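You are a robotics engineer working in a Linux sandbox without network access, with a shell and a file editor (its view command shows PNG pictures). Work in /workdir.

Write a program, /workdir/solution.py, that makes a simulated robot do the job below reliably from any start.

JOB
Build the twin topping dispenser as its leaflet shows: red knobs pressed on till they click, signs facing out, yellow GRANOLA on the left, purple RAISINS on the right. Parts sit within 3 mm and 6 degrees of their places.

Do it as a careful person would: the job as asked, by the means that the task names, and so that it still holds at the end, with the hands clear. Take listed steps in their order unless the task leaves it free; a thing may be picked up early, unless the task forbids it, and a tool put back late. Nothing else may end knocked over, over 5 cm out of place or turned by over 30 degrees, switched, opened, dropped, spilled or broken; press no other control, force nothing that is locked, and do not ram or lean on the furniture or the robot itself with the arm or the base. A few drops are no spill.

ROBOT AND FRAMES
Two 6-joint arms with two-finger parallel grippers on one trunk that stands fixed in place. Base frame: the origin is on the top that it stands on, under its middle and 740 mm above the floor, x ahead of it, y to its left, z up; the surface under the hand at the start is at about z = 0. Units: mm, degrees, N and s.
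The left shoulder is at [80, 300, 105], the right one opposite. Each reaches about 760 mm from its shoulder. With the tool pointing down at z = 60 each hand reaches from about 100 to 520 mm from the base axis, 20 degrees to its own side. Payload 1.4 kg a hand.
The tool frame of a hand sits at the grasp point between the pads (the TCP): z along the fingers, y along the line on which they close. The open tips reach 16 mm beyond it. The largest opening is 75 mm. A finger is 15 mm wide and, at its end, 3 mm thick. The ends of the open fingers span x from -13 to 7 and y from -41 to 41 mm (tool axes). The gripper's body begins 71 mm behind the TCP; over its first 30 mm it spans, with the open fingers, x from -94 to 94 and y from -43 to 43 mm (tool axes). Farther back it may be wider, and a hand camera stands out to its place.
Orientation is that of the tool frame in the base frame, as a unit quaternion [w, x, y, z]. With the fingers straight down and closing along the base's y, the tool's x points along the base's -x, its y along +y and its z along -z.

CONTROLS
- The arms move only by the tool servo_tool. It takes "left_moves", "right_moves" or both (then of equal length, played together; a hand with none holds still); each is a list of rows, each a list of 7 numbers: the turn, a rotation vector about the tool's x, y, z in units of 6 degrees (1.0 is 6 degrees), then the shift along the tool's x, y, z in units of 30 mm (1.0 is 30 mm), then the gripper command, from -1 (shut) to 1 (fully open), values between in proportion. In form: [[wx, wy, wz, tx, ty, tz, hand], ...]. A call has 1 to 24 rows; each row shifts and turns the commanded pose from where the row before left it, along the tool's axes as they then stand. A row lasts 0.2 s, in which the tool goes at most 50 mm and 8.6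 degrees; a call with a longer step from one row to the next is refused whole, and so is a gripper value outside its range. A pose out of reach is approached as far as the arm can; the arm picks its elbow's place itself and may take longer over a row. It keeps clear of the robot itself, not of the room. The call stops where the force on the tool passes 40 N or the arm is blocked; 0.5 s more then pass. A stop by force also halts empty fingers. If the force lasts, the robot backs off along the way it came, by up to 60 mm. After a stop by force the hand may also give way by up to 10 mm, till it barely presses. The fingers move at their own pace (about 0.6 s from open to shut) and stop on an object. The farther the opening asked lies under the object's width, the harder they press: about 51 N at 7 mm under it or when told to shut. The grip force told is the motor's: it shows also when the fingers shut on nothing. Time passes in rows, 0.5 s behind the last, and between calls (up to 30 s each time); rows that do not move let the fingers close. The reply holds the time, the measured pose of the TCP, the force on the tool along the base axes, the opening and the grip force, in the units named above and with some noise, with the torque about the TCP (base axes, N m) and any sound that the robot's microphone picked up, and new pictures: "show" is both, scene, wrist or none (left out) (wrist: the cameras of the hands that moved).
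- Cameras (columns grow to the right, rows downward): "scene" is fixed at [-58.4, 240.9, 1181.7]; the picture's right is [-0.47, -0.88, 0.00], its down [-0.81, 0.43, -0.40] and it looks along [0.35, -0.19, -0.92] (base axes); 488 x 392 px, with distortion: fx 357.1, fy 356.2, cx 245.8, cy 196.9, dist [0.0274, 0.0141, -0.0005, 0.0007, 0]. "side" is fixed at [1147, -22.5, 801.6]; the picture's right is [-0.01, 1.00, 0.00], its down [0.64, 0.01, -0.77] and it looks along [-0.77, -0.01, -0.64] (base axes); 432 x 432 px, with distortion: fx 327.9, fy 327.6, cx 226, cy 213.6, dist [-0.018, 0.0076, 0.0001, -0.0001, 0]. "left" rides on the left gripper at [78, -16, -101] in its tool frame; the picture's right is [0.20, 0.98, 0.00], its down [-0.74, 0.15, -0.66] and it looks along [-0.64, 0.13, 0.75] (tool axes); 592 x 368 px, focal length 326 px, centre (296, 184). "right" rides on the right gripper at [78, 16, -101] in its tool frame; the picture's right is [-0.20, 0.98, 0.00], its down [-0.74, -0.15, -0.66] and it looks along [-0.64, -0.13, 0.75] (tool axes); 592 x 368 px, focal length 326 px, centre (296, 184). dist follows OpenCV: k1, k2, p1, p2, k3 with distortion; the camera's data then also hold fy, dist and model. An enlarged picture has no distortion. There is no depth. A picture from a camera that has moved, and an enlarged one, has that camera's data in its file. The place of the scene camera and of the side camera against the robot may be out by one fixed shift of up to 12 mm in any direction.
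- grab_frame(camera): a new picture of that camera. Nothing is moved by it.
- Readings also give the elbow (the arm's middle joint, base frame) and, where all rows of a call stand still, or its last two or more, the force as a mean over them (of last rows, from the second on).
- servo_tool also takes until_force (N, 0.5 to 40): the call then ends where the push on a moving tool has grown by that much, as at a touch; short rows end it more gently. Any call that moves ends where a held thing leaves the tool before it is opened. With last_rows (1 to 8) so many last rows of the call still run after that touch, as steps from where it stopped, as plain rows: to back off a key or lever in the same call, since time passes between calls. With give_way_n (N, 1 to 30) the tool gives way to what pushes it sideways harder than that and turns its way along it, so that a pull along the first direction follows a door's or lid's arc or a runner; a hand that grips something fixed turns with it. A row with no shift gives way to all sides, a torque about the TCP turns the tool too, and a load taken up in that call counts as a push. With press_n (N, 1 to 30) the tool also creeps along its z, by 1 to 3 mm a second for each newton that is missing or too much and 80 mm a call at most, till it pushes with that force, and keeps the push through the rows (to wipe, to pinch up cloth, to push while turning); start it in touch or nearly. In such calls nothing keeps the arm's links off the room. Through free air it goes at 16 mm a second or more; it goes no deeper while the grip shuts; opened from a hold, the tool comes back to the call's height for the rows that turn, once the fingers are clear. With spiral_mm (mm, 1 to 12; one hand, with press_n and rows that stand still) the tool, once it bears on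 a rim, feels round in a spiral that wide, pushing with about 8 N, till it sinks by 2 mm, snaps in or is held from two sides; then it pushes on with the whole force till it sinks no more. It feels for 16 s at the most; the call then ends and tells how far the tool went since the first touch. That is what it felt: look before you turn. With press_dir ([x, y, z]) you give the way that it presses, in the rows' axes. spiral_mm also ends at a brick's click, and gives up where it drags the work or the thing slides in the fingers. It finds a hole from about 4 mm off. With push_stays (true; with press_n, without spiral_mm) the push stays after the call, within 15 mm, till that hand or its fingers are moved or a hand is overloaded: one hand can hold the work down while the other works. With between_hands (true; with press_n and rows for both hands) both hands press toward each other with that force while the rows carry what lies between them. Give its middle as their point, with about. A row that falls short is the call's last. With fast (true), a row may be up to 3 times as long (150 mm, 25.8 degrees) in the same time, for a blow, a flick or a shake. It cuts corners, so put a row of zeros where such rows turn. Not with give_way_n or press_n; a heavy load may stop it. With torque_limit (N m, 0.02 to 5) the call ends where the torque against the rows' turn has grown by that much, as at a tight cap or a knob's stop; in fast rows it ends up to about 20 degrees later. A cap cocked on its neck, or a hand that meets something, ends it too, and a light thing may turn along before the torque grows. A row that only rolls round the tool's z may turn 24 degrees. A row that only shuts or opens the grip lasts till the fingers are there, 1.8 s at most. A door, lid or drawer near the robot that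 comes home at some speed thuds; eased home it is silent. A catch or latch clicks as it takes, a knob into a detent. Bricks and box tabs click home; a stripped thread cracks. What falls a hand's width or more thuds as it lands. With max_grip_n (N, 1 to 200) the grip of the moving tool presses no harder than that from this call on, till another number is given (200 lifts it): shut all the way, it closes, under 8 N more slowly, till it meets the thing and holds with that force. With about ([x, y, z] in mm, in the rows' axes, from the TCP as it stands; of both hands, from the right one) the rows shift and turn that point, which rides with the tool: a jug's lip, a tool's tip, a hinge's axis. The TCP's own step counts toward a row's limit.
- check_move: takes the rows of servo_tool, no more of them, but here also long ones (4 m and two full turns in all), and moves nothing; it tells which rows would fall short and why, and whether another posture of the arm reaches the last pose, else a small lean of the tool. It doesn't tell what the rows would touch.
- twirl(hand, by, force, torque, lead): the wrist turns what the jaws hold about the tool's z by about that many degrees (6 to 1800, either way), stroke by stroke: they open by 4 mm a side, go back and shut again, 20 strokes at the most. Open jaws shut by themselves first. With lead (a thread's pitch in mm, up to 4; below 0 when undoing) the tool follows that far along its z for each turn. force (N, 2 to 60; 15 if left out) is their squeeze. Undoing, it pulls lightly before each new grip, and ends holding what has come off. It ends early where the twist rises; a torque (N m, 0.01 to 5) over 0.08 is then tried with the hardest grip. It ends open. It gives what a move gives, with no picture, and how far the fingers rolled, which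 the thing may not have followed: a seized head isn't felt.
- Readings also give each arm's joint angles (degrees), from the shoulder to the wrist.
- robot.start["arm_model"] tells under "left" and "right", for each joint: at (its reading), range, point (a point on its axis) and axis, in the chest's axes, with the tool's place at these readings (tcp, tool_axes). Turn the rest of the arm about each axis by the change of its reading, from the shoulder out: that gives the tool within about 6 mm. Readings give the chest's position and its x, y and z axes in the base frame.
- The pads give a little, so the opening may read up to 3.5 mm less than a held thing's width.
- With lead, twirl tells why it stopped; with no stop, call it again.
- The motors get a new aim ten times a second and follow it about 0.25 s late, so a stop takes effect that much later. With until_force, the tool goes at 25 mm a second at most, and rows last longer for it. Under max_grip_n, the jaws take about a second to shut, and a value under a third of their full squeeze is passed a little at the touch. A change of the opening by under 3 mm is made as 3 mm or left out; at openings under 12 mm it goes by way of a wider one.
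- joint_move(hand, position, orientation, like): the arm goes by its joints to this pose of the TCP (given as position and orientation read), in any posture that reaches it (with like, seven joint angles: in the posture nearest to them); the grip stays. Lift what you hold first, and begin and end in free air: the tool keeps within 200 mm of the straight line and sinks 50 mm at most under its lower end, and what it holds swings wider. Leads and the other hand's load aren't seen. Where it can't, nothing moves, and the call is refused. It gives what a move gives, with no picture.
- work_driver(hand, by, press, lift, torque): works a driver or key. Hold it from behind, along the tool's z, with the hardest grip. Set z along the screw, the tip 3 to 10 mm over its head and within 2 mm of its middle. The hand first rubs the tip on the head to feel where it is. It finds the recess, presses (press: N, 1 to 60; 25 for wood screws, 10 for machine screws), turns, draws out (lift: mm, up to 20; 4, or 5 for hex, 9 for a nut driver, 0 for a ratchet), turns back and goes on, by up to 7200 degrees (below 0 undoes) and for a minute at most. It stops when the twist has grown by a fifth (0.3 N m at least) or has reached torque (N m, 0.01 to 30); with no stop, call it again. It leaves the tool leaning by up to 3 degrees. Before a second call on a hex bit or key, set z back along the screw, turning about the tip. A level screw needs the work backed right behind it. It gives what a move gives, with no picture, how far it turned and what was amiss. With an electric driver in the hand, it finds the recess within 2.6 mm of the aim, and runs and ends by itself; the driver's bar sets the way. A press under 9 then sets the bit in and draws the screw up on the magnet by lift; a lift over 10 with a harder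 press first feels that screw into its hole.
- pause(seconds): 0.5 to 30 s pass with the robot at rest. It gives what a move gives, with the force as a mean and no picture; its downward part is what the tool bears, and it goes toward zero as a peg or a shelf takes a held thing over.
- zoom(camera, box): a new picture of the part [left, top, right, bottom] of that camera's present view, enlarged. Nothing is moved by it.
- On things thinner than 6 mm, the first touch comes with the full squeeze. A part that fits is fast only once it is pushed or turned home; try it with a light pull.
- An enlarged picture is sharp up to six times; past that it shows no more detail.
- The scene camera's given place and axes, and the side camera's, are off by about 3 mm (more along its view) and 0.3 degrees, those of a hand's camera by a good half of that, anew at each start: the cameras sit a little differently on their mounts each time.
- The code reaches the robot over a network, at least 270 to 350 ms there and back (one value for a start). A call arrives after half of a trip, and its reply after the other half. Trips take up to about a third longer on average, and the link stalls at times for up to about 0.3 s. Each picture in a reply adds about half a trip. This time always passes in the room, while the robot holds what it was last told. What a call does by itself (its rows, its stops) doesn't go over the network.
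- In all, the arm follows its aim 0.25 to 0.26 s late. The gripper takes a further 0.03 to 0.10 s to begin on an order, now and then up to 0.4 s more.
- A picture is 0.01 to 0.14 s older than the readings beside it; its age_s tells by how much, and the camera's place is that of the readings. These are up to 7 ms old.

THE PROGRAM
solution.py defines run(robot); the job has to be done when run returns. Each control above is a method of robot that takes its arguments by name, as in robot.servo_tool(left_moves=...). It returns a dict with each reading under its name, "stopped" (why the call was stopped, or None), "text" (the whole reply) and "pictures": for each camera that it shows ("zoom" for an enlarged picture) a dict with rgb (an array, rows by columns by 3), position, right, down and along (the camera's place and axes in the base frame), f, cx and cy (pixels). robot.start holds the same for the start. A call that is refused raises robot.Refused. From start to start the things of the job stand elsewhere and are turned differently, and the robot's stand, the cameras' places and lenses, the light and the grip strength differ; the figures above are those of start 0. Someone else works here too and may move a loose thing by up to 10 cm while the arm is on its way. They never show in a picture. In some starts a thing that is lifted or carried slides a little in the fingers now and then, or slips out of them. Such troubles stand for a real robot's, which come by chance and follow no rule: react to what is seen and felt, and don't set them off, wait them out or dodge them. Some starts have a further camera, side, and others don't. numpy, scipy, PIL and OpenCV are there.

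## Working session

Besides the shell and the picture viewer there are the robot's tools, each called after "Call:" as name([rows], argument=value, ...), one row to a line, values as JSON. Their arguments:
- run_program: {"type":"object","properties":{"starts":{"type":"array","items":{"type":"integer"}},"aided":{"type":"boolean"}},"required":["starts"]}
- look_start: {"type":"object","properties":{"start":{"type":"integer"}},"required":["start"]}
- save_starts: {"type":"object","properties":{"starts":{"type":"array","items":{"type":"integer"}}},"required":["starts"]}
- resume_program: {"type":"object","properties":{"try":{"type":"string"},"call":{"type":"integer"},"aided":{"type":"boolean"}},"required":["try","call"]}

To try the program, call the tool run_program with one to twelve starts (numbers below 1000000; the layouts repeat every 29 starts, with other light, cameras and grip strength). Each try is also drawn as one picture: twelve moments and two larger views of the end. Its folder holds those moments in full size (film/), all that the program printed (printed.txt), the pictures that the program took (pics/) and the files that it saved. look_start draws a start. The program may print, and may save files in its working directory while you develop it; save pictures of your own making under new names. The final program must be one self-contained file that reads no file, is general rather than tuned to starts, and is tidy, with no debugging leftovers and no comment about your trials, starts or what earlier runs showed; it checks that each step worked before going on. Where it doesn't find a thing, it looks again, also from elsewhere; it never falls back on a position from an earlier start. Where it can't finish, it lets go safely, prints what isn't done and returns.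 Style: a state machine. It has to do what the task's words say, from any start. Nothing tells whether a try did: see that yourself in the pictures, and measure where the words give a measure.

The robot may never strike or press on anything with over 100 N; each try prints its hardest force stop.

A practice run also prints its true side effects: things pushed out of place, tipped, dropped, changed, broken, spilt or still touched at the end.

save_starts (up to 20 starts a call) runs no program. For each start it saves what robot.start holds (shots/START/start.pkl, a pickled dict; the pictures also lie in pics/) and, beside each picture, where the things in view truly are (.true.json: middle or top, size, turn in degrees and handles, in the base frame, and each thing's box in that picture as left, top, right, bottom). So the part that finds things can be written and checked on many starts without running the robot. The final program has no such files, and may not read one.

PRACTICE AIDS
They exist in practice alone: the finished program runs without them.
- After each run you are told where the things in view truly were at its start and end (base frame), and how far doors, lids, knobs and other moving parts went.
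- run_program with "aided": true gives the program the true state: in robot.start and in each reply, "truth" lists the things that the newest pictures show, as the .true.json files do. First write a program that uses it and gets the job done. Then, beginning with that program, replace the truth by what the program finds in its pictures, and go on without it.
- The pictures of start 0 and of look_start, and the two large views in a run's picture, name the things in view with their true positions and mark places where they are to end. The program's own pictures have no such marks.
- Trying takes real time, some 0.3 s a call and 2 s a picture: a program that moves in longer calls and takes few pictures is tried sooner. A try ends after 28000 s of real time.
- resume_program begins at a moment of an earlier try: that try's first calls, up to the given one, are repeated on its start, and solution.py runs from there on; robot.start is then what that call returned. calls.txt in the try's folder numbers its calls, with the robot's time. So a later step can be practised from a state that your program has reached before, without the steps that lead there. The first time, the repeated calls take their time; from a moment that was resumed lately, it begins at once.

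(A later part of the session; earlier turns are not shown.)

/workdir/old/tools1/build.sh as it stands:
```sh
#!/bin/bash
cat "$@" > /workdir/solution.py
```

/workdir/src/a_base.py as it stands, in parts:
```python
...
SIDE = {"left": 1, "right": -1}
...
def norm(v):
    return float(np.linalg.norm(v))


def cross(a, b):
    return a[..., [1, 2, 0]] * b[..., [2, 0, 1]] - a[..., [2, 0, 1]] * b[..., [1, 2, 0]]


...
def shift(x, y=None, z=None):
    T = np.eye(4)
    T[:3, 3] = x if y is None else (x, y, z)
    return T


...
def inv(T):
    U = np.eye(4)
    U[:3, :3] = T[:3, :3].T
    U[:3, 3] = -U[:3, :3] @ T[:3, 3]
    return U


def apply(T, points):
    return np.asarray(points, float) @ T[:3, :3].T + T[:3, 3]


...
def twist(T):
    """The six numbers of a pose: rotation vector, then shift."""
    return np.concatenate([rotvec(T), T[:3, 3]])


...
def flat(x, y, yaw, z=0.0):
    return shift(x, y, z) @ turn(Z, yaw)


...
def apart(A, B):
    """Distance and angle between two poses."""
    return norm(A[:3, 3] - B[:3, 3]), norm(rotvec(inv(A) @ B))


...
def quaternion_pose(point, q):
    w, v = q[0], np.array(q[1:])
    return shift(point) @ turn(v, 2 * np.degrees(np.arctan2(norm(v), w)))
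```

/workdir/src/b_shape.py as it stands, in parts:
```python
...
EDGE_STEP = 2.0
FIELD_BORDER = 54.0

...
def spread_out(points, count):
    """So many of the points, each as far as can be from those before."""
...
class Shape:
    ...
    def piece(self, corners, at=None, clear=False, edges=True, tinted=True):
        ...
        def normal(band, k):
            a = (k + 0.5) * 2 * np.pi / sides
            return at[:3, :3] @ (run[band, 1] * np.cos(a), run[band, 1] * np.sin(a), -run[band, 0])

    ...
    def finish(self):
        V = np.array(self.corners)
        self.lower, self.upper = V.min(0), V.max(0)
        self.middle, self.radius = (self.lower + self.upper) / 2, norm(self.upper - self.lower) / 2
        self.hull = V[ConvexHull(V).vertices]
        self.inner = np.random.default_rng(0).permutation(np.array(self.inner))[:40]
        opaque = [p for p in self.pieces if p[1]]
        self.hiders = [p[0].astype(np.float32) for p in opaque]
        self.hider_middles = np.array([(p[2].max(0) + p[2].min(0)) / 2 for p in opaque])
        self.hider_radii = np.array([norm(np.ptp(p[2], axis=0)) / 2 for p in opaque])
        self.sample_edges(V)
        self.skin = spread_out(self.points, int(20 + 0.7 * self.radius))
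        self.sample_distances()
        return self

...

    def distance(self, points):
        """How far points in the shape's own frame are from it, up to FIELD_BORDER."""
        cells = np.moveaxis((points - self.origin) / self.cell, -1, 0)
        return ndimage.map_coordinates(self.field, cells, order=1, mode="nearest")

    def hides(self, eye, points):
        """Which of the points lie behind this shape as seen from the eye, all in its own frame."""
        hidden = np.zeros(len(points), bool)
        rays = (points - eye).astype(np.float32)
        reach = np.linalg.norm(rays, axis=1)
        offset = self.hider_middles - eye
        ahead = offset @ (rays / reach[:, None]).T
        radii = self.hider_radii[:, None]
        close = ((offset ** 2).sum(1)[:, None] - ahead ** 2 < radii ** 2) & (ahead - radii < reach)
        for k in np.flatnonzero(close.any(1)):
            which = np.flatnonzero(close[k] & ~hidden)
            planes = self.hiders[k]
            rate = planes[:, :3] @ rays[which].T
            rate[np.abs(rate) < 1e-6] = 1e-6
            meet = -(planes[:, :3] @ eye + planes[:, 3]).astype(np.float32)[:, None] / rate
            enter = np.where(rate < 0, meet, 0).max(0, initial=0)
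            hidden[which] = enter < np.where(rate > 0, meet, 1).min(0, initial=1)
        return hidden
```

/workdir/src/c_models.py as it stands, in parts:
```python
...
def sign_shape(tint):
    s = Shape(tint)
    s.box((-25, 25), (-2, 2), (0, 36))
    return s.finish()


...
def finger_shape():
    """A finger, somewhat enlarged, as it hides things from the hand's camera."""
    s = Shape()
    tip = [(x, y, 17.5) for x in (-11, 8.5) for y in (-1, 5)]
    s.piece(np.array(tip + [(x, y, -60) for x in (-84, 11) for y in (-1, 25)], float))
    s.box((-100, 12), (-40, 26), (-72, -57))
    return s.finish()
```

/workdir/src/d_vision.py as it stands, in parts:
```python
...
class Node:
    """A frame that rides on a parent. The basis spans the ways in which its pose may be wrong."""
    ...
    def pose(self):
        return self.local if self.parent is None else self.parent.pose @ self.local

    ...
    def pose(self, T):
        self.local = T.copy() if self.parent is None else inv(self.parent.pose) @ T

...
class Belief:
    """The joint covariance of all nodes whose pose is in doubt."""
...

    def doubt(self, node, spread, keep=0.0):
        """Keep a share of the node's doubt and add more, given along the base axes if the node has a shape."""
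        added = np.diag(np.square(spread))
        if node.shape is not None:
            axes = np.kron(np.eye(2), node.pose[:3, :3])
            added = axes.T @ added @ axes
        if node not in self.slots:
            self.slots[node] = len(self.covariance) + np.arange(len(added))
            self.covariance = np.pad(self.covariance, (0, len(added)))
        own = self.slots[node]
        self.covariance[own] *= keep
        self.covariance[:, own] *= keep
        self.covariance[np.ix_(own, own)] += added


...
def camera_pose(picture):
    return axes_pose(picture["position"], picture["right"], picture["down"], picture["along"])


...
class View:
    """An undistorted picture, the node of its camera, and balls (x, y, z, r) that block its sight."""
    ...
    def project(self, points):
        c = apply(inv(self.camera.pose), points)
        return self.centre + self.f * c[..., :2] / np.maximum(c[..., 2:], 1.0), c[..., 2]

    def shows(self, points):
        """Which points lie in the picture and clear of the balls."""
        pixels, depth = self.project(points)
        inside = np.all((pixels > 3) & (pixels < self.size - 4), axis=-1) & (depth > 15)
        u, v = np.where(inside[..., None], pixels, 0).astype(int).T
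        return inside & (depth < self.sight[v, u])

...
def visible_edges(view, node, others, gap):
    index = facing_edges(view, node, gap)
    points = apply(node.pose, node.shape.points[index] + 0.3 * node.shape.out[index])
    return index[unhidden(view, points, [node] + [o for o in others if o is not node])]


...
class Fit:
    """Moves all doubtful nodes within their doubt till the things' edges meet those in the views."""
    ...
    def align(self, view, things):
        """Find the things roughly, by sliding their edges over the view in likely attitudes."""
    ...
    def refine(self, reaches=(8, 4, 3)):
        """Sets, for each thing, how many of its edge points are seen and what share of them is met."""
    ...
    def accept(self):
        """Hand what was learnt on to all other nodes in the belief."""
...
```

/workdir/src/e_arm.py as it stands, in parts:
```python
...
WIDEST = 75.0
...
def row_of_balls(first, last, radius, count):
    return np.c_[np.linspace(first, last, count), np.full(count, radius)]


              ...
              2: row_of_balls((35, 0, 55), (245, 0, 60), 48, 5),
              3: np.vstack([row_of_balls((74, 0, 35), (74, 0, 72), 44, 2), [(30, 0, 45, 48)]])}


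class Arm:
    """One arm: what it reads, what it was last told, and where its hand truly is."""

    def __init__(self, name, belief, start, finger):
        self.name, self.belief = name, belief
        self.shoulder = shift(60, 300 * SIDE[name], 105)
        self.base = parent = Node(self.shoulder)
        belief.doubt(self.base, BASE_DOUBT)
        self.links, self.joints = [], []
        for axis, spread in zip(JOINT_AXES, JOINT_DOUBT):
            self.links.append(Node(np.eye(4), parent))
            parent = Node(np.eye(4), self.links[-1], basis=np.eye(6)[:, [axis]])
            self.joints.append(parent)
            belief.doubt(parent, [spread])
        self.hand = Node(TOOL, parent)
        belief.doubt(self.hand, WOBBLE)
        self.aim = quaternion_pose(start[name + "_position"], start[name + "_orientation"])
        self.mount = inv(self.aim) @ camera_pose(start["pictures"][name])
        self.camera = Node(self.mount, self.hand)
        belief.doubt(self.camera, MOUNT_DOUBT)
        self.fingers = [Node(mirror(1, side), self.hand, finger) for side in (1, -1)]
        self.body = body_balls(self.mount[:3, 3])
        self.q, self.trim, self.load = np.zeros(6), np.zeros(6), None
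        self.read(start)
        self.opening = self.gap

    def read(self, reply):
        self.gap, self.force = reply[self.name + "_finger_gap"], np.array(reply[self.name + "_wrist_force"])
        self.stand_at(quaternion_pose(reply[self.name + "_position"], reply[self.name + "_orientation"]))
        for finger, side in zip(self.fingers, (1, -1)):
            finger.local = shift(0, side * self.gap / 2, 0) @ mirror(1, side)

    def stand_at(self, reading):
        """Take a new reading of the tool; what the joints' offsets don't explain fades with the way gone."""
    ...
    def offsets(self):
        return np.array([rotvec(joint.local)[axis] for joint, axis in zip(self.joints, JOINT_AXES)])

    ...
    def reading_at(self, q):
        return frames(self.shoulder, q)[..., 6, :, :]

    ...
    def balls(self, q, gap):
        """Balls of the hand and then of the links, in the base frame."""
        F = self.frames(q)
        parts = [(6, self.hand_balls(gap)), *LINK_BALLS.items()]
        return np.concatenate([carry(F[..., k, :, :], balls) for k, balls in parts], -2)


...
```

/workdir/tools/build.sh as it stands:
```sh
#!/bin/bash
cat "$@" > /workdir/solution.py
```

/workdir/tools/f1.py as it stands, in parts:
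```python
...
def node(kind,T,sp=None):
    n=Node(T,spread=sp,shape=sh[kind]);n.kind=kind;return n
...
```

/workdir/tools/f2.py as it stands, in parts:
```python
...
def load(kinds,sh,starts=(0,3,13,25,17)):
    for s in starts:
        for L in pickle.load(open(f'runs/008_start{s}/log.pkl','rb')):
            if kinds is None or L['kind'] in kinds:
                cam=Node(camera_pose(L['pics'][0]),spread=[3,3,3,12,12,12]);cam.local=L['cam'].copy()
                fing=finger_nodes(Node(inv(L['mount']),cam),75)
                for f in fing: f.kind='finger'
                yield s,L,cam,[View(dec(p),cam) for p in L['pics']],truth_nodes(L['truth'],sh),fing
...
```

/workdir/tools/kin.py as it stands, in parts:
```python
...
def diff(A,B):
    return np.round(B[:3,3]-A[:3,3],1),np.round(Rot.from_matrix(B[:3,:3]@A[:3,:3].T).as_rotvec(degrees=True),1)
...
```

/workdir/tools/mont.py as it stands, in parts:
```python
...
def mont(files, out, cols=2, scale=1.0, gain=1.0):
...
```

```bash
cd /workdir && mkdir -p old/tools2 && mv tools/{aim,dims,e1,e2,e3,e4,e5,e6,ex,ex2,f1,f2,f3,f4,f5,f6,kin,lay,lib,m2,models,rect,plan_view,truthnodes}.py old/tools2/ && python - <<'E'
import re
p='src/d_vision.py';s=open(p).read()
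old=s[s.index('    def doubt(self, node, spread, keep=0.0):'):s.index('        if node not in self.slots:')]
new='''    def doubt(self, node, spread, keep=0.0, about=None):
        """Keep a share of the node's doubt and add more, given in its own frame or in the frame about."""
        added = np.diag(np.square(spread))
        if about is not None:
            T = inv(node.pose) @ about
            change = np.kron(np.eye(2), T[:3, :3])
            change[3:, :3] = cross(T[:3, 3], np.radians(T[:3, :3].T)).T
            added = change @ added @ change.T
'''
s=s.replace(old,new);open(p,'w').write(s)
p='src/b_shape.py';s=open(p).read()
s=s.replace('FIELD_BORDER = 54.0','FIELD_BORDER = 36.0')
old=s[s.index('    def distance(self, points):'):s.index('    def hides(')]
new='''    def distance(self, points):
        """How far points in the shape's own frame are from it."""
        near = np.clip(points, self.origin, self.upper + FIELD_BORDER)
        cells = np.moveaxis((near - self.origin) / self.cell, -1, 0)
        return ndimage.map_coordinates(self.field, cells, order=1) + np.linalg.norm(points - near, axis=-1)

'''
s=s.replace(old,new)
s=s.replace('''        self.inner = np.random.default_rng(0).permutation(np.array(self.inner))[:40]
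''','')
s=s.replace('''        self.skin = spread_out(self.points, int(20 + 0.7 * self.radius))
''','''        self.skin = spread_out(np.vstack([self.points, self.inner]), int(15 + 0.7 * self.radius))
        self.inner = np.random.default_rng(0).permutation(np.array(self.inner))[:40]
''')
open(p,'w').write(s)
E
cat > tools/lib.py <<'E'
# offline lib: exec it.  Loads the src modules plus helpers.
import glob,pickle,time,json,sys,os
for _f in sorted(glob.glob('/workdir/src/[a-y]_*.py')): exec(compile(open(_f).read(),_f,'exec'))
exec(open('/workdir/tools/dev.py').read())
sys.path.insert(0,'/workdir/tools');from mont import mont
np.set_printoptions(precision=2,suppress=True,linewidth=170)
TR=pickle.load(open('/workdir/tools/truth.pkl','rb'))
def start_of(s): return pickle.load(open(f'/workdir/shots/{s}/start.pkl','rb'))
E
cat > tools/dev.py <<'E'

# ---- development helpers (not in the final program)
import pickle,time
TRUE_KIND={'dispenser stand':'stand','catch pan':'pan','black chute':'chute','wheel housing':'housing','paddle wheel':'wheel','clear hopper':'hopper','granola sign':'granola','raisins sign':'raisins','hopper cover':'cover','red knob':'knob'}
TRUE_OFF={'pan':(0,8.5,0),'wheel':(0,10.5,20.6),'hopper':(0,4,0),'granola':(0,0,4),'raisins':(0,0,4)}
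def truth_poses(truth):
    out=[]
    for t in truth:
        k=TRUE_KIND.get(t['name'])
        if k is None: continue
        T=flat(t['centre'][0],t['centre'][1],t['yaw']);out.append((k,T@shift(TRUE_OFF.get(k,(0,0,0)))))
        if k=='granola': out.append(('rack',T@shift(0,26,0)))
    return out
def unpng(p): return dict(p,rgb=cv2.imdecode(p['rgb'],1)) if p['rgb'].ndim<3 else p
def png(p): return dict(p,rgb=cv2.imencode('.png',p['rgb'])[1])
def draw(view,things,hiders=None,scale=1,gain=1.,gap=5):
    im=(255*(view.rgb[...,::-1]/255.)**(1/gain)).astype(np.uint8)
    im=cv2.resize(im,None,fx=scale,fy=scale,interpolation=cv2.INTER_CUBIC if scale>=1 else cv2.INTER_AREA)
    for t in things:
        i=visible_edges(view,t,things if hiders is None else hiders,gap/scale)
        for u,v in (view.project(apply(t.pose,t.shape.points[i]))[0]+.5)*scale:
            if 0<=u<im.shape[1] and 0<=v<im.shape[0]: im[int(v),int(u)]=(0,255,255) if t.shape.tint else (255,0,255)
    return im
E
cat > tools/t1.py <<'E'
exec(open('/workdir/tools/lib.py').read())
t0=time.time()
SH={k:globals()[k+'_shape']() for k in 'stand pan chute housing wheel knob hopper cover rack leaflet finger'.split()}
SH['granola']=sign_shape('yellow');SH['raisins']=sign_shape('purple')
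print('shapes',time.time()-t0,sum(s.field.nbytes for s in SH.values())/1e6,{k:len(s.points) for k,s in SH.items()})
s=int(sys.argv[1]);log=pickle.load(open(f'runs/008_start{s}/log.pkl','rb'));st=start_of(s)
B=Belief();arms={h:Arm(h,B,st,SH['finger']) for h in SIDE}
things=[];rng=np.random.default_rng(0)
for k,T in truth_poses(log[0]['truth']):
    n=Node(T@flat(*rng.normal(0,1,3)),shape=SH[k]);n.k=k;n.true=T;things.append(n);B.doubt(n,[.05,.05,1.5,1.5,1.5,.05],about=shift(n.pose[:3,3]))
ims=[]
for i,e in enumerate(log):
    a=arms[e['h']];a.read(e['r']);p=unpng(e['pics'][0]);a.stand_at(camera_pose(p)@inv(a.mount))
    t0=time.time();v=View(p,a.camera);c0=a.camera.pose
    f=Fit(B,[v],things,things+a.fingers);f.align(v,things);t1=time.time();f.refine();f.accept()
    print(i,e['h'][0],'pred %.1f %.2f'%apart(c0,a.camera.pose),'old %.1f %.2f'%apart(e['cam'],a.camera.pose),'t %.2f %.2f'%(t1-t0,time.time()-t1),' '.join('%s %.2f'%(t.k[:3],f.support[t]) for t in things if f.seen[t]>15)) if i%3==0 or i<4 else 0
    if i in(0,1,5,9): ims.append(draw(v,things+a.fingers,gain=1.4))
mont(ims,'v/a.png',2)
print([ '%s %.1f'%(t.k[:3],apart(t.true,t.pose)[0]) for t in things]);print([a.offsets() for a in arms.values()])
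E
python tools/t1.py 0
```

```text
shapes 0.4163041114807129 16.240656 {'stand': 4392, 'pan': 906, 'chute': 792, 'housing': 636, 'wheel': 1748, 'knob': 528, 'hopper': 3368, 'cover': 1048, 'rack': 956, 'leaflet': 1436, 'finger': 586, 'granola': 180, 'raisins': 180}
0 l pred 15.4 3.60 old 1.7 0.24 t 0.06 0.06 sta 0.42 hou 0.52 whe 0.24 gra 0.21 rac 0.31 chu 0.48 whe 0.28 hop 0.19 cov 0.53
1 l pred 2.5 0.57 old 2.6 0.34 t 0.04 0.07 sta 0.34 hou 0.58 whe 0.21 rac 0.16 cov 0.20 whe 0.16 hop 0.19 cov 0.33 kno 0.09
2 l pred 2.1 0.40 old 5.4 0.95 t 0.03 0.04 pan 0.12 chu 0.59 hop 0.19
3 l pred 0.8 0.16 old 1.7 0.25 t 0.04 0.06 sta 0.33 pan 0.17 chu 0.47 hou 0.49 whe 0.16 cov 0.37 kno 0.25
6 l pred 4.2 0.88 old 4.9 0.50 t 0.03 0.05 sta 0.17 pan 0.22 whe 0.20 hop 0.18 rac 0.25 cov 0.51
9 l pred 1.8 0.14 old 1.4 0.18 t 0.02 0.07 sta 0.32 pan 0.24 chu 0.39 whe 0.14 hop 0.18 cov 0.28 hou 0.29
12 l pred 0.8 0.14 old 3.3 0.66 t 0.02 0.06 sta 0.25 whe 0.29 gra 0.43 rac 0.17 cov 0.20 whe 0.27 hop 0.20 rai 0.38
15 l pred 0.6 0.10 old 2.3 0.40 t 0.02 0.05 sta 0.40 chu 0.19 hou 0.51 whe 0.26 rac 0.21 rai 0.29
18 r pred 4.3 1.49 old 1.8 0.27 t 0.05 0.06 sta 0.30 gra 0.09 rac 0.14 hou 0.30 whe 0.16 cov 0.48
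21 r pred 1.0 0.23 old 1.7 0.27 t 0.03 0.06 sta 0.37 whe 0.16 hop 0.16 gra 0.25 rac 0.19 cov 0.31 whe 0.14 rai 0.20
24 r pred 1.3 0.40 old 2.6 0.38 t 0.03 0.03 sta 0.27 pan 0.08 chu 0.19 hou 0.25 cov 0.28
27 r pred 1.3 0.14 old 2.3 0.39 t 0.02 0.05 sta 0.25 rac 0.17 whe 0.17 cov 0.33
30 r pred 1.2 0.14 old 1.7 0.17 t 0.02 0.06 sta 0.29 pan 0.20 chu 0.33 whe 0.17 rac 0.11 whe 0.16 rai 0.17 cov 0.19
33 r pred 0.5 0.09 old 2.3 0.29 t 0.02 0.07 sta 0.28 pan 0.19 chu 0.37 hou 0.41 hop 0.21 rac 0.09 hou 0.36 whe 0.19 rai 0.11
36 r pred 0.8 0.19 old 0.3 0.10 t 0.02 0.07 sta 0.33 pan 0.15 whe 0.15 hop 0.18 pan 0.16 chu 0.37 hou 0.27 whe 0.08 cov 0.17
['sta 0.2', 'pan 0.9', 'chu 0.3', 'hou 0.4', 'whe 0.5', 'hop 1.2', 'gra 0.5', 'rac 0.9', 'cov 0.9', 'pan 0.7', 'chu 0.7', 'hou 1.1', 'whe 0.4', 'hop 1.6', 'rai 0.6', 'cov 0.8', 'kno 0.7']
[array([ 0.02,  0.23, -0.23, -1.25,  0.21, -4.46]), array([-0.01,  0.85, -0.3 ,  2.52, -0.16, -2.92])]
```

View /workdir/v/a.png

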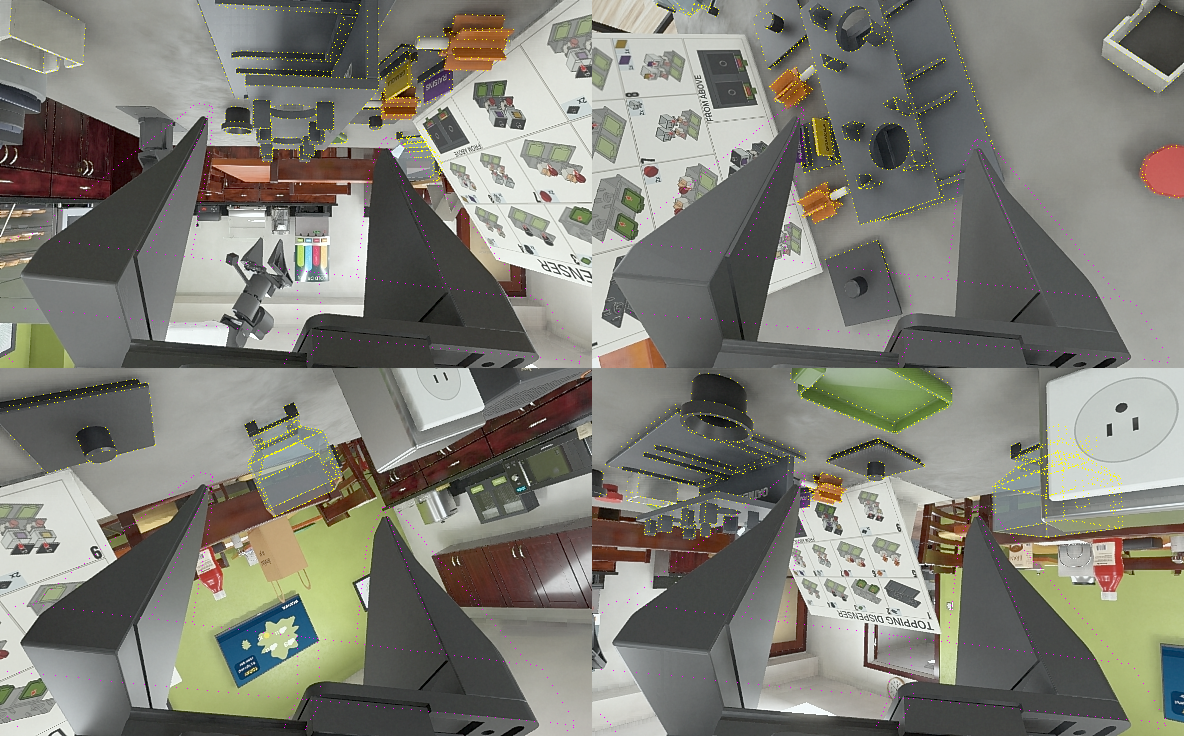

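```bash
cd /workdir && python - <<'E'
p='src/c_models.py';s=open(p).read()
old=s[s.index('    tip = [(x, y, 17.5)'):]
new='''    tip = [(x, y, 17.5) for x in (-12, 9) for y in (-1.5, 6)]
    s.piece(np.array(tip + [(x, y, -60) for x in (-88, 12) for y in (-2, 32)], float))
    s.box((-100, 12), (-40, 32), (-72, -57))
    return s.finish()
'''
s=s.replace(old,new);open(p,'w').write(s)
E
cat > src/f_rig.py <<'E'


# ---------------------------------------------------------------- talking to the robot

TRAVEL, CREEP = 38.0, 9.0
RAISED = np.array([0.0, -10.0, 85.0, 60.0, 0.0, 0.0])


class Setback(Exception):
    """A step didn't work out; the text says why."""


def resample(corners, count):
    """Points at even steps of the index along a chain of corners."""
    corners = np.asarray(corners, float)
    return np.column_stack([np.interp(count, np.arange(len(corners)), column) for column in corners.T])


def paced(arm, corners, pace):
    """Joint readings, one for each row, that follow the corners at up to pace mm a row and ease in and out."""
    index = np.linspace(0, len(corners) - 1, 12 * len(corners))
    q = resample(corners, index)
    T = arm.reading_at(q)
    way = np.linalg.norm(np.diff(T[:, :3, 3], axis=0), axis=1)
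    angle = np.degrees(np.linalg.norm(np.diff(T[:, :3, :3], axis=0), axis=(1, 2))) / np.sqrt(2)
    effort = np.cumsum(np.max([way, 5.0 * angle, 4.0 * np.abs(np.diff(q, axis=0)).max(1)], axis=0) + 1e-6) / pace
    for count in itertools.count(1):
        steps = np.minimum(np.minimum(np.arange(count) + 1, count - np.arange(count)) / 2.5, 1)
        if steps.sum() >= effort[-1]:
            return resample(corners, np.interp(np.cumsum(steps) / steps.sum() * effort[-1], effort, index[1:]))


class Rig:
    """Both arms and all cameras."""

    def __init__(self, robot):
        self.robot, self.belief = robot, Belief()
        finger = finger_shape()
        self.arms = {name: Arm(name, self.belief, robot.start, finger) for name in SIDE}
        self.cameras = {name: arm.camera for name, arm in self.arms.items()}
        self.lenses = {name: (p["f"], np.array([p["cx"], p["cy"]]), np.array(p["rgb"].shape[1::-1]))
                       for name, p in robot.start["pictures"].items()}
        self.fixed = [name for name in self.lenses if name not in SIDE]
        for name in self.fixed:
            self.cameras[name] = Node(camera_pose(robot.start["pictures"][name]))
            self.belief.doubt(self.cameras[name], (0.3, 0.3, 0.3, 8, 8, 9))

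    def call(self, control, **arguments):
        try:
            reply = getattr(self.robot, control)(**arguments)
        except self.robot.Refused as refusal:
            raise Setback(f"{control} was refused: {refusal}")
        for name, arm in self.arms.items():
            if name + "_position" in reply:
                arm.read(reply)
        return reply

    def play(self, paths, **options):
        """Send each arm through its joint readings, one a row. Gives the last reply."""
        count = max(len(path) for path in paths.values())
        for first in range(0, count, 24):
            moves, aims = {}, {}
            for arm, path in paths.items():
                q = np.asarray(path)[np.minimum(np.arange(first, min(first + 24, count)), len(path) - 1)]
                poses = [arm.aim, *arm.reading_at(q + arm.trim)]
                steps = [twist(inv(a) @ b) for a, b in itertools.pairwise(poses)]
                grip = 2 * arm.opening / WIDEST - 1
                moves[arm.name + "_moves"] = [[*(s[:3] / 6).tolist(), *(s[3:] / 30).tolist(), grip] for s in steps]
                aims[arm] = poses[-1], q[-1]
            reply = self.call("servo_tool", **moves, **options)
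            for arm in paths:
                arm.aim, arm.goal = aims[arm]
            if reply["stopped"]:
                for arm in paths:
                    arm.rest()
                raise Setback(f"the move stopped: {reply['stopped']}")
        return reply

    def move(self, routes, pace=TRAVEL, **options):
        """Take each arm from where it is through the corners of its route."""
        return self.play({arm: paced(arm, [arm.goal, *route], pace) for arm, route in routes.items()}, **options)

    def settle(self, arm, within, tries=4):
        """Trim the command till the hand is within so many mm of its goal."""
        for _ in range(tries):
            way, angle = apart(arm.reading_at(arm.goal), arm.reading)
            if max(way, 1.5 * angle) < within or way > 15:
                break
            arm.trim = np.clip(arm.trim + 0.75 * (arm.goal - arm.q), -5, 5)
            self.play({arm: [arm.goal]})

    def grip(self, arm, opening, **options):
        arm.opening = float(np.clip(opening, 0, WIDEST))
        return self.play({arm: [arm.goal]}, **options)

    def blockers(self, camera):
        """Balls of the robot that stand in a camera's way; its own fingers are modelled as shapes."""
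        return np.vstack([FURNITURE] + [arm.balls(arm.q, arm.gap) for arm in self.arms.values() if arm.name != camera])

    def pixels(self, camera, points):
        f, centre, _ = self.lenses[camera]
        c = apply(inv(self.cameras[camera].pose), points)
        return centre + f * c[..., :2] / np.maximum(c[..., 2:], 1.0)

    def picture(self, camera, box=None):
        if box is None:
            picture = self.call("grab_frame", camera=camera)["pictures"][camera]
        else:
            picture = self.call("zoom", camera=camera, box=[int(b) for b in box])["pictures"]["zoom"]
        if camera in self.arms:
            self.arms[camera].stand_at(camera_pose(picture) @ inv(self.arms[camera].mount))
        return picture

    def view(self, camera, points=None):
        """A view of all that a hand's camera sees, or one enlarged on the points; None if they are out of sight."""
        box = None
        if points is not None:
            size = self.lenses[camera][2]
            pixels = np.clip(self.pixels(camera, points), 0, size)
            if np.ptp(pixels, axis=0).min() < 6:
                return None
            span = size * np.clip(((np.ptp(pixels, axis=0) + 8) / size).max(), 1 / 6, 0.98)
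            corner = np.clip((pixels.min(0) + pixels.max(0) - span) / 2, 0, size - span)
            box = (*corner, *(corner + span))
        return View(self.picture(camera, box), self.cameras[camera], self.blockers(camera))

    def panorama(self, camera, points, detail):
        """One view, with detail pixels to the mm, pieced together from enlargements that cover the points."""
        f, centre, size = self.lenses[camera]
        scale = max(detail * self.cameras[camera].pose[2, 3] / f, 1.1)
        pixels = self.pixels(camera, points)
        pixels = pixels[np.all((pixels > 0) & (pixels < size), axis=1)]
        low, high, span = pixels.min(0), pixels.max(0), size / scale
        counts = np.ceil((high - low) / (0.94 * span)).astype(int)
        rgb = np.zeros((*(scale * (high - low)).astype(int)[::-1], 3), np.uint8)
        for tile in itertools.product(*map(range, counts)):
            middle = low + (np.array(tile) + 0.5) * (high - low) / counts
            if np.all(np.abs(pixels - middle) < span / 2, axis=1).any():
                corner = np.clip(middle - span / 2, 0, size - span)
                part = self.picture(camera, (*corner, *(corner + span)))
                k = scale * f / part["f"]
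                offset = scale * (centre - low) - 0.5 - k * (np.array([part["cx"], part["cy"]]) - 0.5)
                cv2.warpAffine(part["rgb"], np.c_[k * np.eye(2), offset], rgb.shape[1::-1], rgb, cv2.INTER_LINEAR,
                               cv2.BORDER_TRANSPARENT)
        cx, cy = scale * (centre - low)
        return View({"rgb": rgb, "f": scale * f, "cx": cx, "cy": cy}, self.cameras[camera], self.blockers(camera))
E
python - <<'E'
p='/workdir/src/e_arm.py';s=open(p).read()
s=s.replace('''        self.aim = quaternion_pose(start[name + "_position"], start[name + "_orientation"])
        self.mount = inv(self.aim) @ camera_pose(start["pictures"][name])
''','''        reading = quaternion_pose(start[name + "_position"], start[name + "_orientation"])
        self.mount = inv(reading) @ camera_pose(start["pictures"][name])
''')
s=s.replace('''        self.q, self.trim, self.load = np.zeros(6), np.zeros(6), None
        self.read(start)
        self.opening = self.gap
''','''        self.q, self.load, self.opening = np.zeros(6), None, WIDEST
        self.read(start)
        self.rest()

    def rest(self):
        """Take it that the robot's command for this arm is where the arm is."""
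        self.aim, self.goal, self.trim = self.reading, self.q, np.zeros(6)
''')
s=s.replace('''              3: np.vstack([row_of_balls((74, 0, 35), (74, 0, 72), 44, 2), [(30, 0, 45, 48)]])}
''','''              3: np.vstack([row_of_balls((74, 0, 35), (74, 0, 72), 44, 2), [(30, 0, 45, 48)]])}
MAST = np.vstack([[(0, 0, 10, 58)], row_of_balls((0, 0, 60), (-119, 4, 658), 36, 14), [(-119, 4, 700, 90)]])
FEET = {name: np.vstack([row_of_balls((60, 300 * side - 80, -18), (60, 300 * side + 80, -18), 48, 5),
                         row_of_balls((60, 300 * side, 40), (60, 300 * side, 90), 52, 2)]) for name, side in SIDE.items()}
FURNITURE = np.vstack([MAST, *FEET.values()])
''')
open(p,'w').write(s)
E
cat > tools/t2.py <<'E'
exec(open('/workdir/tools/lib.py').read())
class R:
    Refused=Exception
cands={'A':(75,-25,70,60),'B':(100,-10,70,40),'C':(115,0,70,30),'D':(90,-10,60,20),'E':(130,5,75,30),'F':(20,-25,70,60),'G':(45,-40,60,50)}
hid={k:[] for k in cands};out=[]
for s in range(29):
    r=R();r.start=start_of(s);rig=Rig(r);p=r.start['pictures']['scene']
    P=np.array([t['centre'] for t in TR[s]],float);u=rig.pixels('scene',P);size=rig.lenses['scene'][2]
    m=np.minimum(u,size-u).min(1)*p['position'][2]/p['f']
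    out+=[(s,t['name'],t['centre'],int(x)) for t,x in zip(TR[s],m) if x<50]
    if s<4: print(size,p['f'],p['position'])
    for k,c in cands.items():
        for h,a in rig.arms.items(): a.q=np.array([SIDE[h]*c[0],*c[1:],0,0.])
        v=View(p,rig.cameras['scene'],rig.blockers('scene'))
        hid[k]+=[(s,t['name']) for t,x,mm in zip(TR[s],v.shows(P),m) if not x and mm>20]
print(out)
a=rig.arms['left']
for k,c in cands.items():
    b=a.balls(np.array([*c,0,0.]),75);print(k,len(hid[k]),len(set(hid[k])&set(hid['F'])),a.reading_at(np.array([*c,0,0.]))[:3,3],(b[:60,2]-b[:60,3]).min())
print(hid['C'])
for s in range(0,29,4):
    r=R();r.start=start_of(s);rig=Rig(r);a=rig.arms['right'];q=paced(a,[a.q,RAISED+(a.q[0],0,0,0,0,0)],TRAVEL);print(len(q),a.reading_at(q)[[0,2,4,-1],:3,3].round().tolist())
E
python tools/t2.py
```

```text
[488 392] 357.1 [ -58.4  240.9 1181.7]
[488 392] 254.5 [ 306.3 -389.8 1271.3]
[488 392] 368.1 [  61.2 -289.6 1110.8]
[488 392] 495.7 [ -18.  -131.6 1109.6]
[]
A 24 19 [127.28 551.11 455.24] 444.7847753818371
B 16 14 [ -6.91 679.49 454.39] 445.0364595439907
C 12 10 [-133.86  715.73  424.12] 414.76218088364476
D 19 14 [ 60.   664.13 609.28] 580.4270369565544
E 8 8 [-251.51  671.25  346.09] 334.60700813912416
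F 42 41 [304.29 388.91 455.24] 444.7847753818371
G 22 19 [143.84 383.84 598.82] 569.9737928764885
[(6, 'wheel housing'), (7, 'black chute'), (7, 'red knob'), (9, 'black chute'), (9, 'wheel housing'), (13, 'catch pan'), (14, 'wheel housing'), (19, 'catch pan'), (24, 'red knob'), (25, 'black chute'), (27, 'wheel housing'), (27, 'red knob')]
8 [[401.0, -297.0, 127.0], [408.0, -297.0, 171.0], [407.0, -297.0, 224.0], [394.0, -298.0, 285.0]]
12 [[188.0, -627.0, 125.0], [192.0, -625.0, 151.0], [198.0, -621.0, 182.0], [215.0, -596.0, 285.0]]
8 [[401.0, -296.0, 128.0], [407.0, -296.0, 172.0], [406.0, -297.0, 224.0], [394.0, -298.0, 285.0]]
8 [[400.0, -296.0, 135.0], [406.0, -297.0, 176.0], [405.0, -297.0, 227.0], [394.0, -297.0, 285.0]]
8 [[400.0, -297.0, 126.0], [407.0, -297.0, 170.0], [406.0, -297.0, 223.0], [394.0, -298.0, 285.0]]
8 [[400.0, -297.0, 128.0], [407.0, -297.0, 171.0], [406.0, -297.0, 224.0], [394.0, -298.0, 285.0]]
8 [[401.0, -297.0, 128.0], [407.0, -297.0, 172.0], [406.0, -297.0, 224.0], [394.0, -298.0, 285.0]]
8 [[401.0, -296.0, 128.0], [407.0, -297.0, 171.0], [406.0, -297.0, 224.0], [394.0, -297.0, 285.0]]
```

```bash
cd /workdir && sed -i "s/^cands=.*/cands={'F':(60,-45,60,40),'E':(130,5,75,30),'H':(135,20,35,20),'I':(140,35,30,0),'J':(0,-65,45,40),'K':(30,-65,60,30),'L':(110,20,35,20),'M':(0,-50,40,20),'C':(90,25,30,20)}/; /^for s in range(0,29,4)/,\$d; s/    if s<4.*//" tools/t2.py && python tools/t2.py
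```

```text
[]
F 27 25 [ 90.43 352.71 645.64] 601.6053328179913
E 8 8 [-251.51  671.25  346.09] 334.60700813912416
H 5 5 [-307.75  667.75  562.45] 538.9717109222289
I 4 4 [-403.07  688.56  540.85] 506.7602951531609
J 4 4 [-175.91  300.    637.03] 567.5434206681925
K 4 4 [-77.66 220.52 654.6 ] 587.6158360008736
L 7 6 [-117.87  788.71  562.45] 538.9717109222289
M 4 4 [-138.81  300.    734.56] 661.3890734652758
C 11 9 [ 60.   841.35 553.63] 530.1581148124246
[(6, 'wheel housing'), (7, 'black chute'), (7, 'red knob'), (9, 'black chute'), (13, 'catch pan'), (14, 'wheel housing'), (19, 'catch pan'), (19, 'black chute'), (24, 'red knob'), (27, 'wheel housing'), (27, 'red knob')]
```

```bash
cd /workdir && cat > tools/c1.py <<'E'

ASIDE=np.array([135.,12,35,10,0,0])
def run(robot):
    rig=Rig(robot)
    rig.move({a:[RAISED+(a.q[0],0,0,0,0,0),ASIDE*(.3*SIDE[h],1,1,1,1,1)+(.7*a.q[0],0,0,0,0,0),ASIDE*(SIDE[h],1,1,1,1,1)] for h,a in rig.arms.items()})
    pts=np.array([(x,y,0) for x in range(-60,741,40) for y in range(-840,841,40)],float)
    pts=pts[np.hypot(pts[:,0]-60,abs(pts[:,1])-300)<720]
    v=rig.panorama('scene',pts,.8)
    print(v.size,[np.round(a.q-a.goal,1).tolist() for a in rig.arms.values()])
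    pickle.dump(dict(pic=png(dict(rgb=v.rgb,f=v.f,cx=v.centre[0]+.5,cy=v.centre[1]+.5)),start={k:x for k,x in robot.start.items()},q={h:a.q for h,a in rig.arms.items()}),open('pano.pkl','wb'))
E
tools/build.sh src/[a-y]_*.py tools/dev.py tools/c1.py
```

```text
(no output)
```

Call:
run_program(starts=[0,1])

```text
start 0: the program ran to its end; ended at 15 s after 11 calls; force stops 0; side effects: none; picture: runs/011_start0/film.png
truly, at the start (base frame, mm): dispenser stand middle [334.0, 2.0, 54.0], turned -93.0 degrees; catch pan middle [353.0, 309.0, 11.0], turned -80.0 degrees; black chute middle [279.0, 196.0, 19.0], turned -69.0 degrees; wheel housing middle [104.0, 75.0, 20.0], turned 23.0 degrees; paddle wheel middle [492.0, 72.0, 21.0], turned -90.0 degrees; clear hopper middle [575.0, 398.0, 53.0], turned -156.0 degrees; granola sign middle [458.0, -7.0, 22.0], turned -102.0 degrees; hopper cover middle [485.0, 195.0, 16.0], turned -90.0 degrees; catch pan middle [406.0, -384.0, 11.0], turned -153.0 degrees; black chute middle [239.0, -218.0, 19.0], turned 164.0 degrees; wheel housing middle [323.0, -189.0, 20.0], turned 87.0 degrees; paddle wheel middle [480.0, -104.0, 21.0], turned -87.0 degrees; clear hopper middle [620.0, -384.0, 53.0], turned 120.0 degrees; raisins sign middle [509.0, -19.0, 22.0], turned -102.0 degrees; hopper cover middle [485.0, -215.0, 16.0], turned -90.0 degrees; red knob middle [138.0, 177.0, 15.0], turned 55.0 degrees
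truly, at the end (base frame, mm): dispenser stand middle [334.0, 2.0, 54.0], turned -93.0 degrees; catch pan middle [353.0, 309.0, 11.0], turned -80.0 degrees; black chute middle [279.0, 196.0, 19.0], turned -69.0 degrees; wheel housing middle [104.0, 75.0, 20.0], turned 23.0 degrees; paddle wheel middle [492.0, 72.0, 21.0], turned -90.0 degrees; clear hopper middle [575.0, 398.0, 53.0], turned -156.0 degrees; granola sign middle [458.0, -7.0, 22.0], turned -102.0 degrees; hopper cover middle [485.0, 195.0, 16.0], turned -90.0 degrees; catch pan middle [406.0, -384.0, 11.0], turned -153.0 degrees; black chute middle [239.0, -218.0, 19.0], turned 164.0 degrees; wheel housing middle [323.0, -189.0, 20.0], turned 87.0 degrees; paddle wheel middle [480.0, -104.0, 21.0], turned -87.0 degrees; clear hopper middle [620.0, -384.0, 53.0], turned 120.0 degrees; raisins sign middle [509.0, -19.0, 22.0], turned -102.0 degrees; hopper cover middle [485.0, -215.0, 16.0], turned -90.0 degrees; red knob middle [138.0, 177.0, 15.0], turned 55.0 degrees
[1279  833] [[-0.5, 0.6, -1.4, 0.6, 0.0, 0.0], [-0.2, -0.2, 0.6, -0.4, 0.4, 0.2]]

start 1: the program ran to its end; ended at 15 s after 13 calls; force stops 0; side effects: none; picture: runs/011_start1/film.png
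truly, at the start (base frame, mm): dispenser stand middle [290.0, -342.0, 54.0], turned 178.0 degrees; catch pan middle [396.0, 42.0, 11.0], turned -78.0 degrees; black chute middle [167.0, -149.0, 19.0], turned 1.0 degrees; wheel housing middle [284.0, -206.0, 20.0], turned 156.0 degrees; paddle wheel middle [490.0, -213.0, 21.0], turned -94.0 degrees; clear hopper middle [546.0, 39.0, 53.0], turned -177.0 degrees; granola sign middle [470.0, -332.0, 22.0], turned -90.0 degrees; hopper cover middle [484.0, -110.0, 16.0], turned 82.0 degrees; catch pan middle [354.0, -677.0, 11.0], turned -21.0 degrees; black chute middle [67.0, -489.0, 19.0], turned -114.0 degrees; wheel housing middle [333.0, -533.0, 20.0], turned -49.0 degrees; paddle wheel middle [485.0, -416.0, 21.0], turned -85.0 degrees; clear hopper middle [603.0, -648.0, 53.0], turned 77.0 degrees; raisins sign middle [522.0, -332.0, 22.0], turned -90.0 degrees; hopper cover middle [485.0, -515.0, 16.0], turned -90.0 degrees; red knob middle [270.0, -78.0, 15.0], turned -60.0 degrees
truly, at the end (base frame, mm): dispenser stand middle [290.0, -342.0, 54.0], turned 178.0 degrees; catch pan middle [396.0, 42.0, 11.0], turned -78.0 degrees; black chute middle [167.0, -149.0, 19.0], turned 1.0 degrees; wheel housing middle [284.0, -206.0, 20.0], turned 156.0 degrees; paddle wheel middle [490.0, -213.0, 21.0], turned -94.0 degrees; clear hopper middle [546.0, 39.0, 53.0], turned -177.0 degrees; hopper cover middle [484.0, -110.0, 16.0], turned 82.0 degrees; catch pan middle [354.0, -677.0, 11.0], turned -21.0 degrees; black chute middle [67.0, -489.0, 19.0], turned -114.0 degrees; wheel housing middle [333.0, -533.0, 20.0], turned -49.0 degrees; paddle wheel middle [485.0, -416.0, 21.0], turned -85.0 degrees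; clear hopper middle [603.0, -648.0, 53.0], turned 77.0 degrees; raisins sign middle [522.0, -332.0, 22.0], turned -90.0 degrees; hopper cover middle [485.0, -515.0, 16.0], turned -90.0 degrees; red knob middle [270.0, -78.0, 15.0], turned -60.0 degrees; red knob middle [143.0, -677.0, 15.0], turned 30.0 degrees
[1167 1270] [[-0.3, 1.0, -2.5, 1.3, -0.0, 0.1], [0.0, 0.7, -1.4, 0.7, 0.1, 0.4]]
```

```bash
cd /workdir && python - <<'E'
exec(open('/workdir/tools/lib.py').read())
d=pickle.load(open('runs/011_start0/pano.pkl','rb'));p=unpng(d['pic']);cv2.imwrite('v/a.png',p['rgb'][...,::-1])
E
```

```text
(no output)
```

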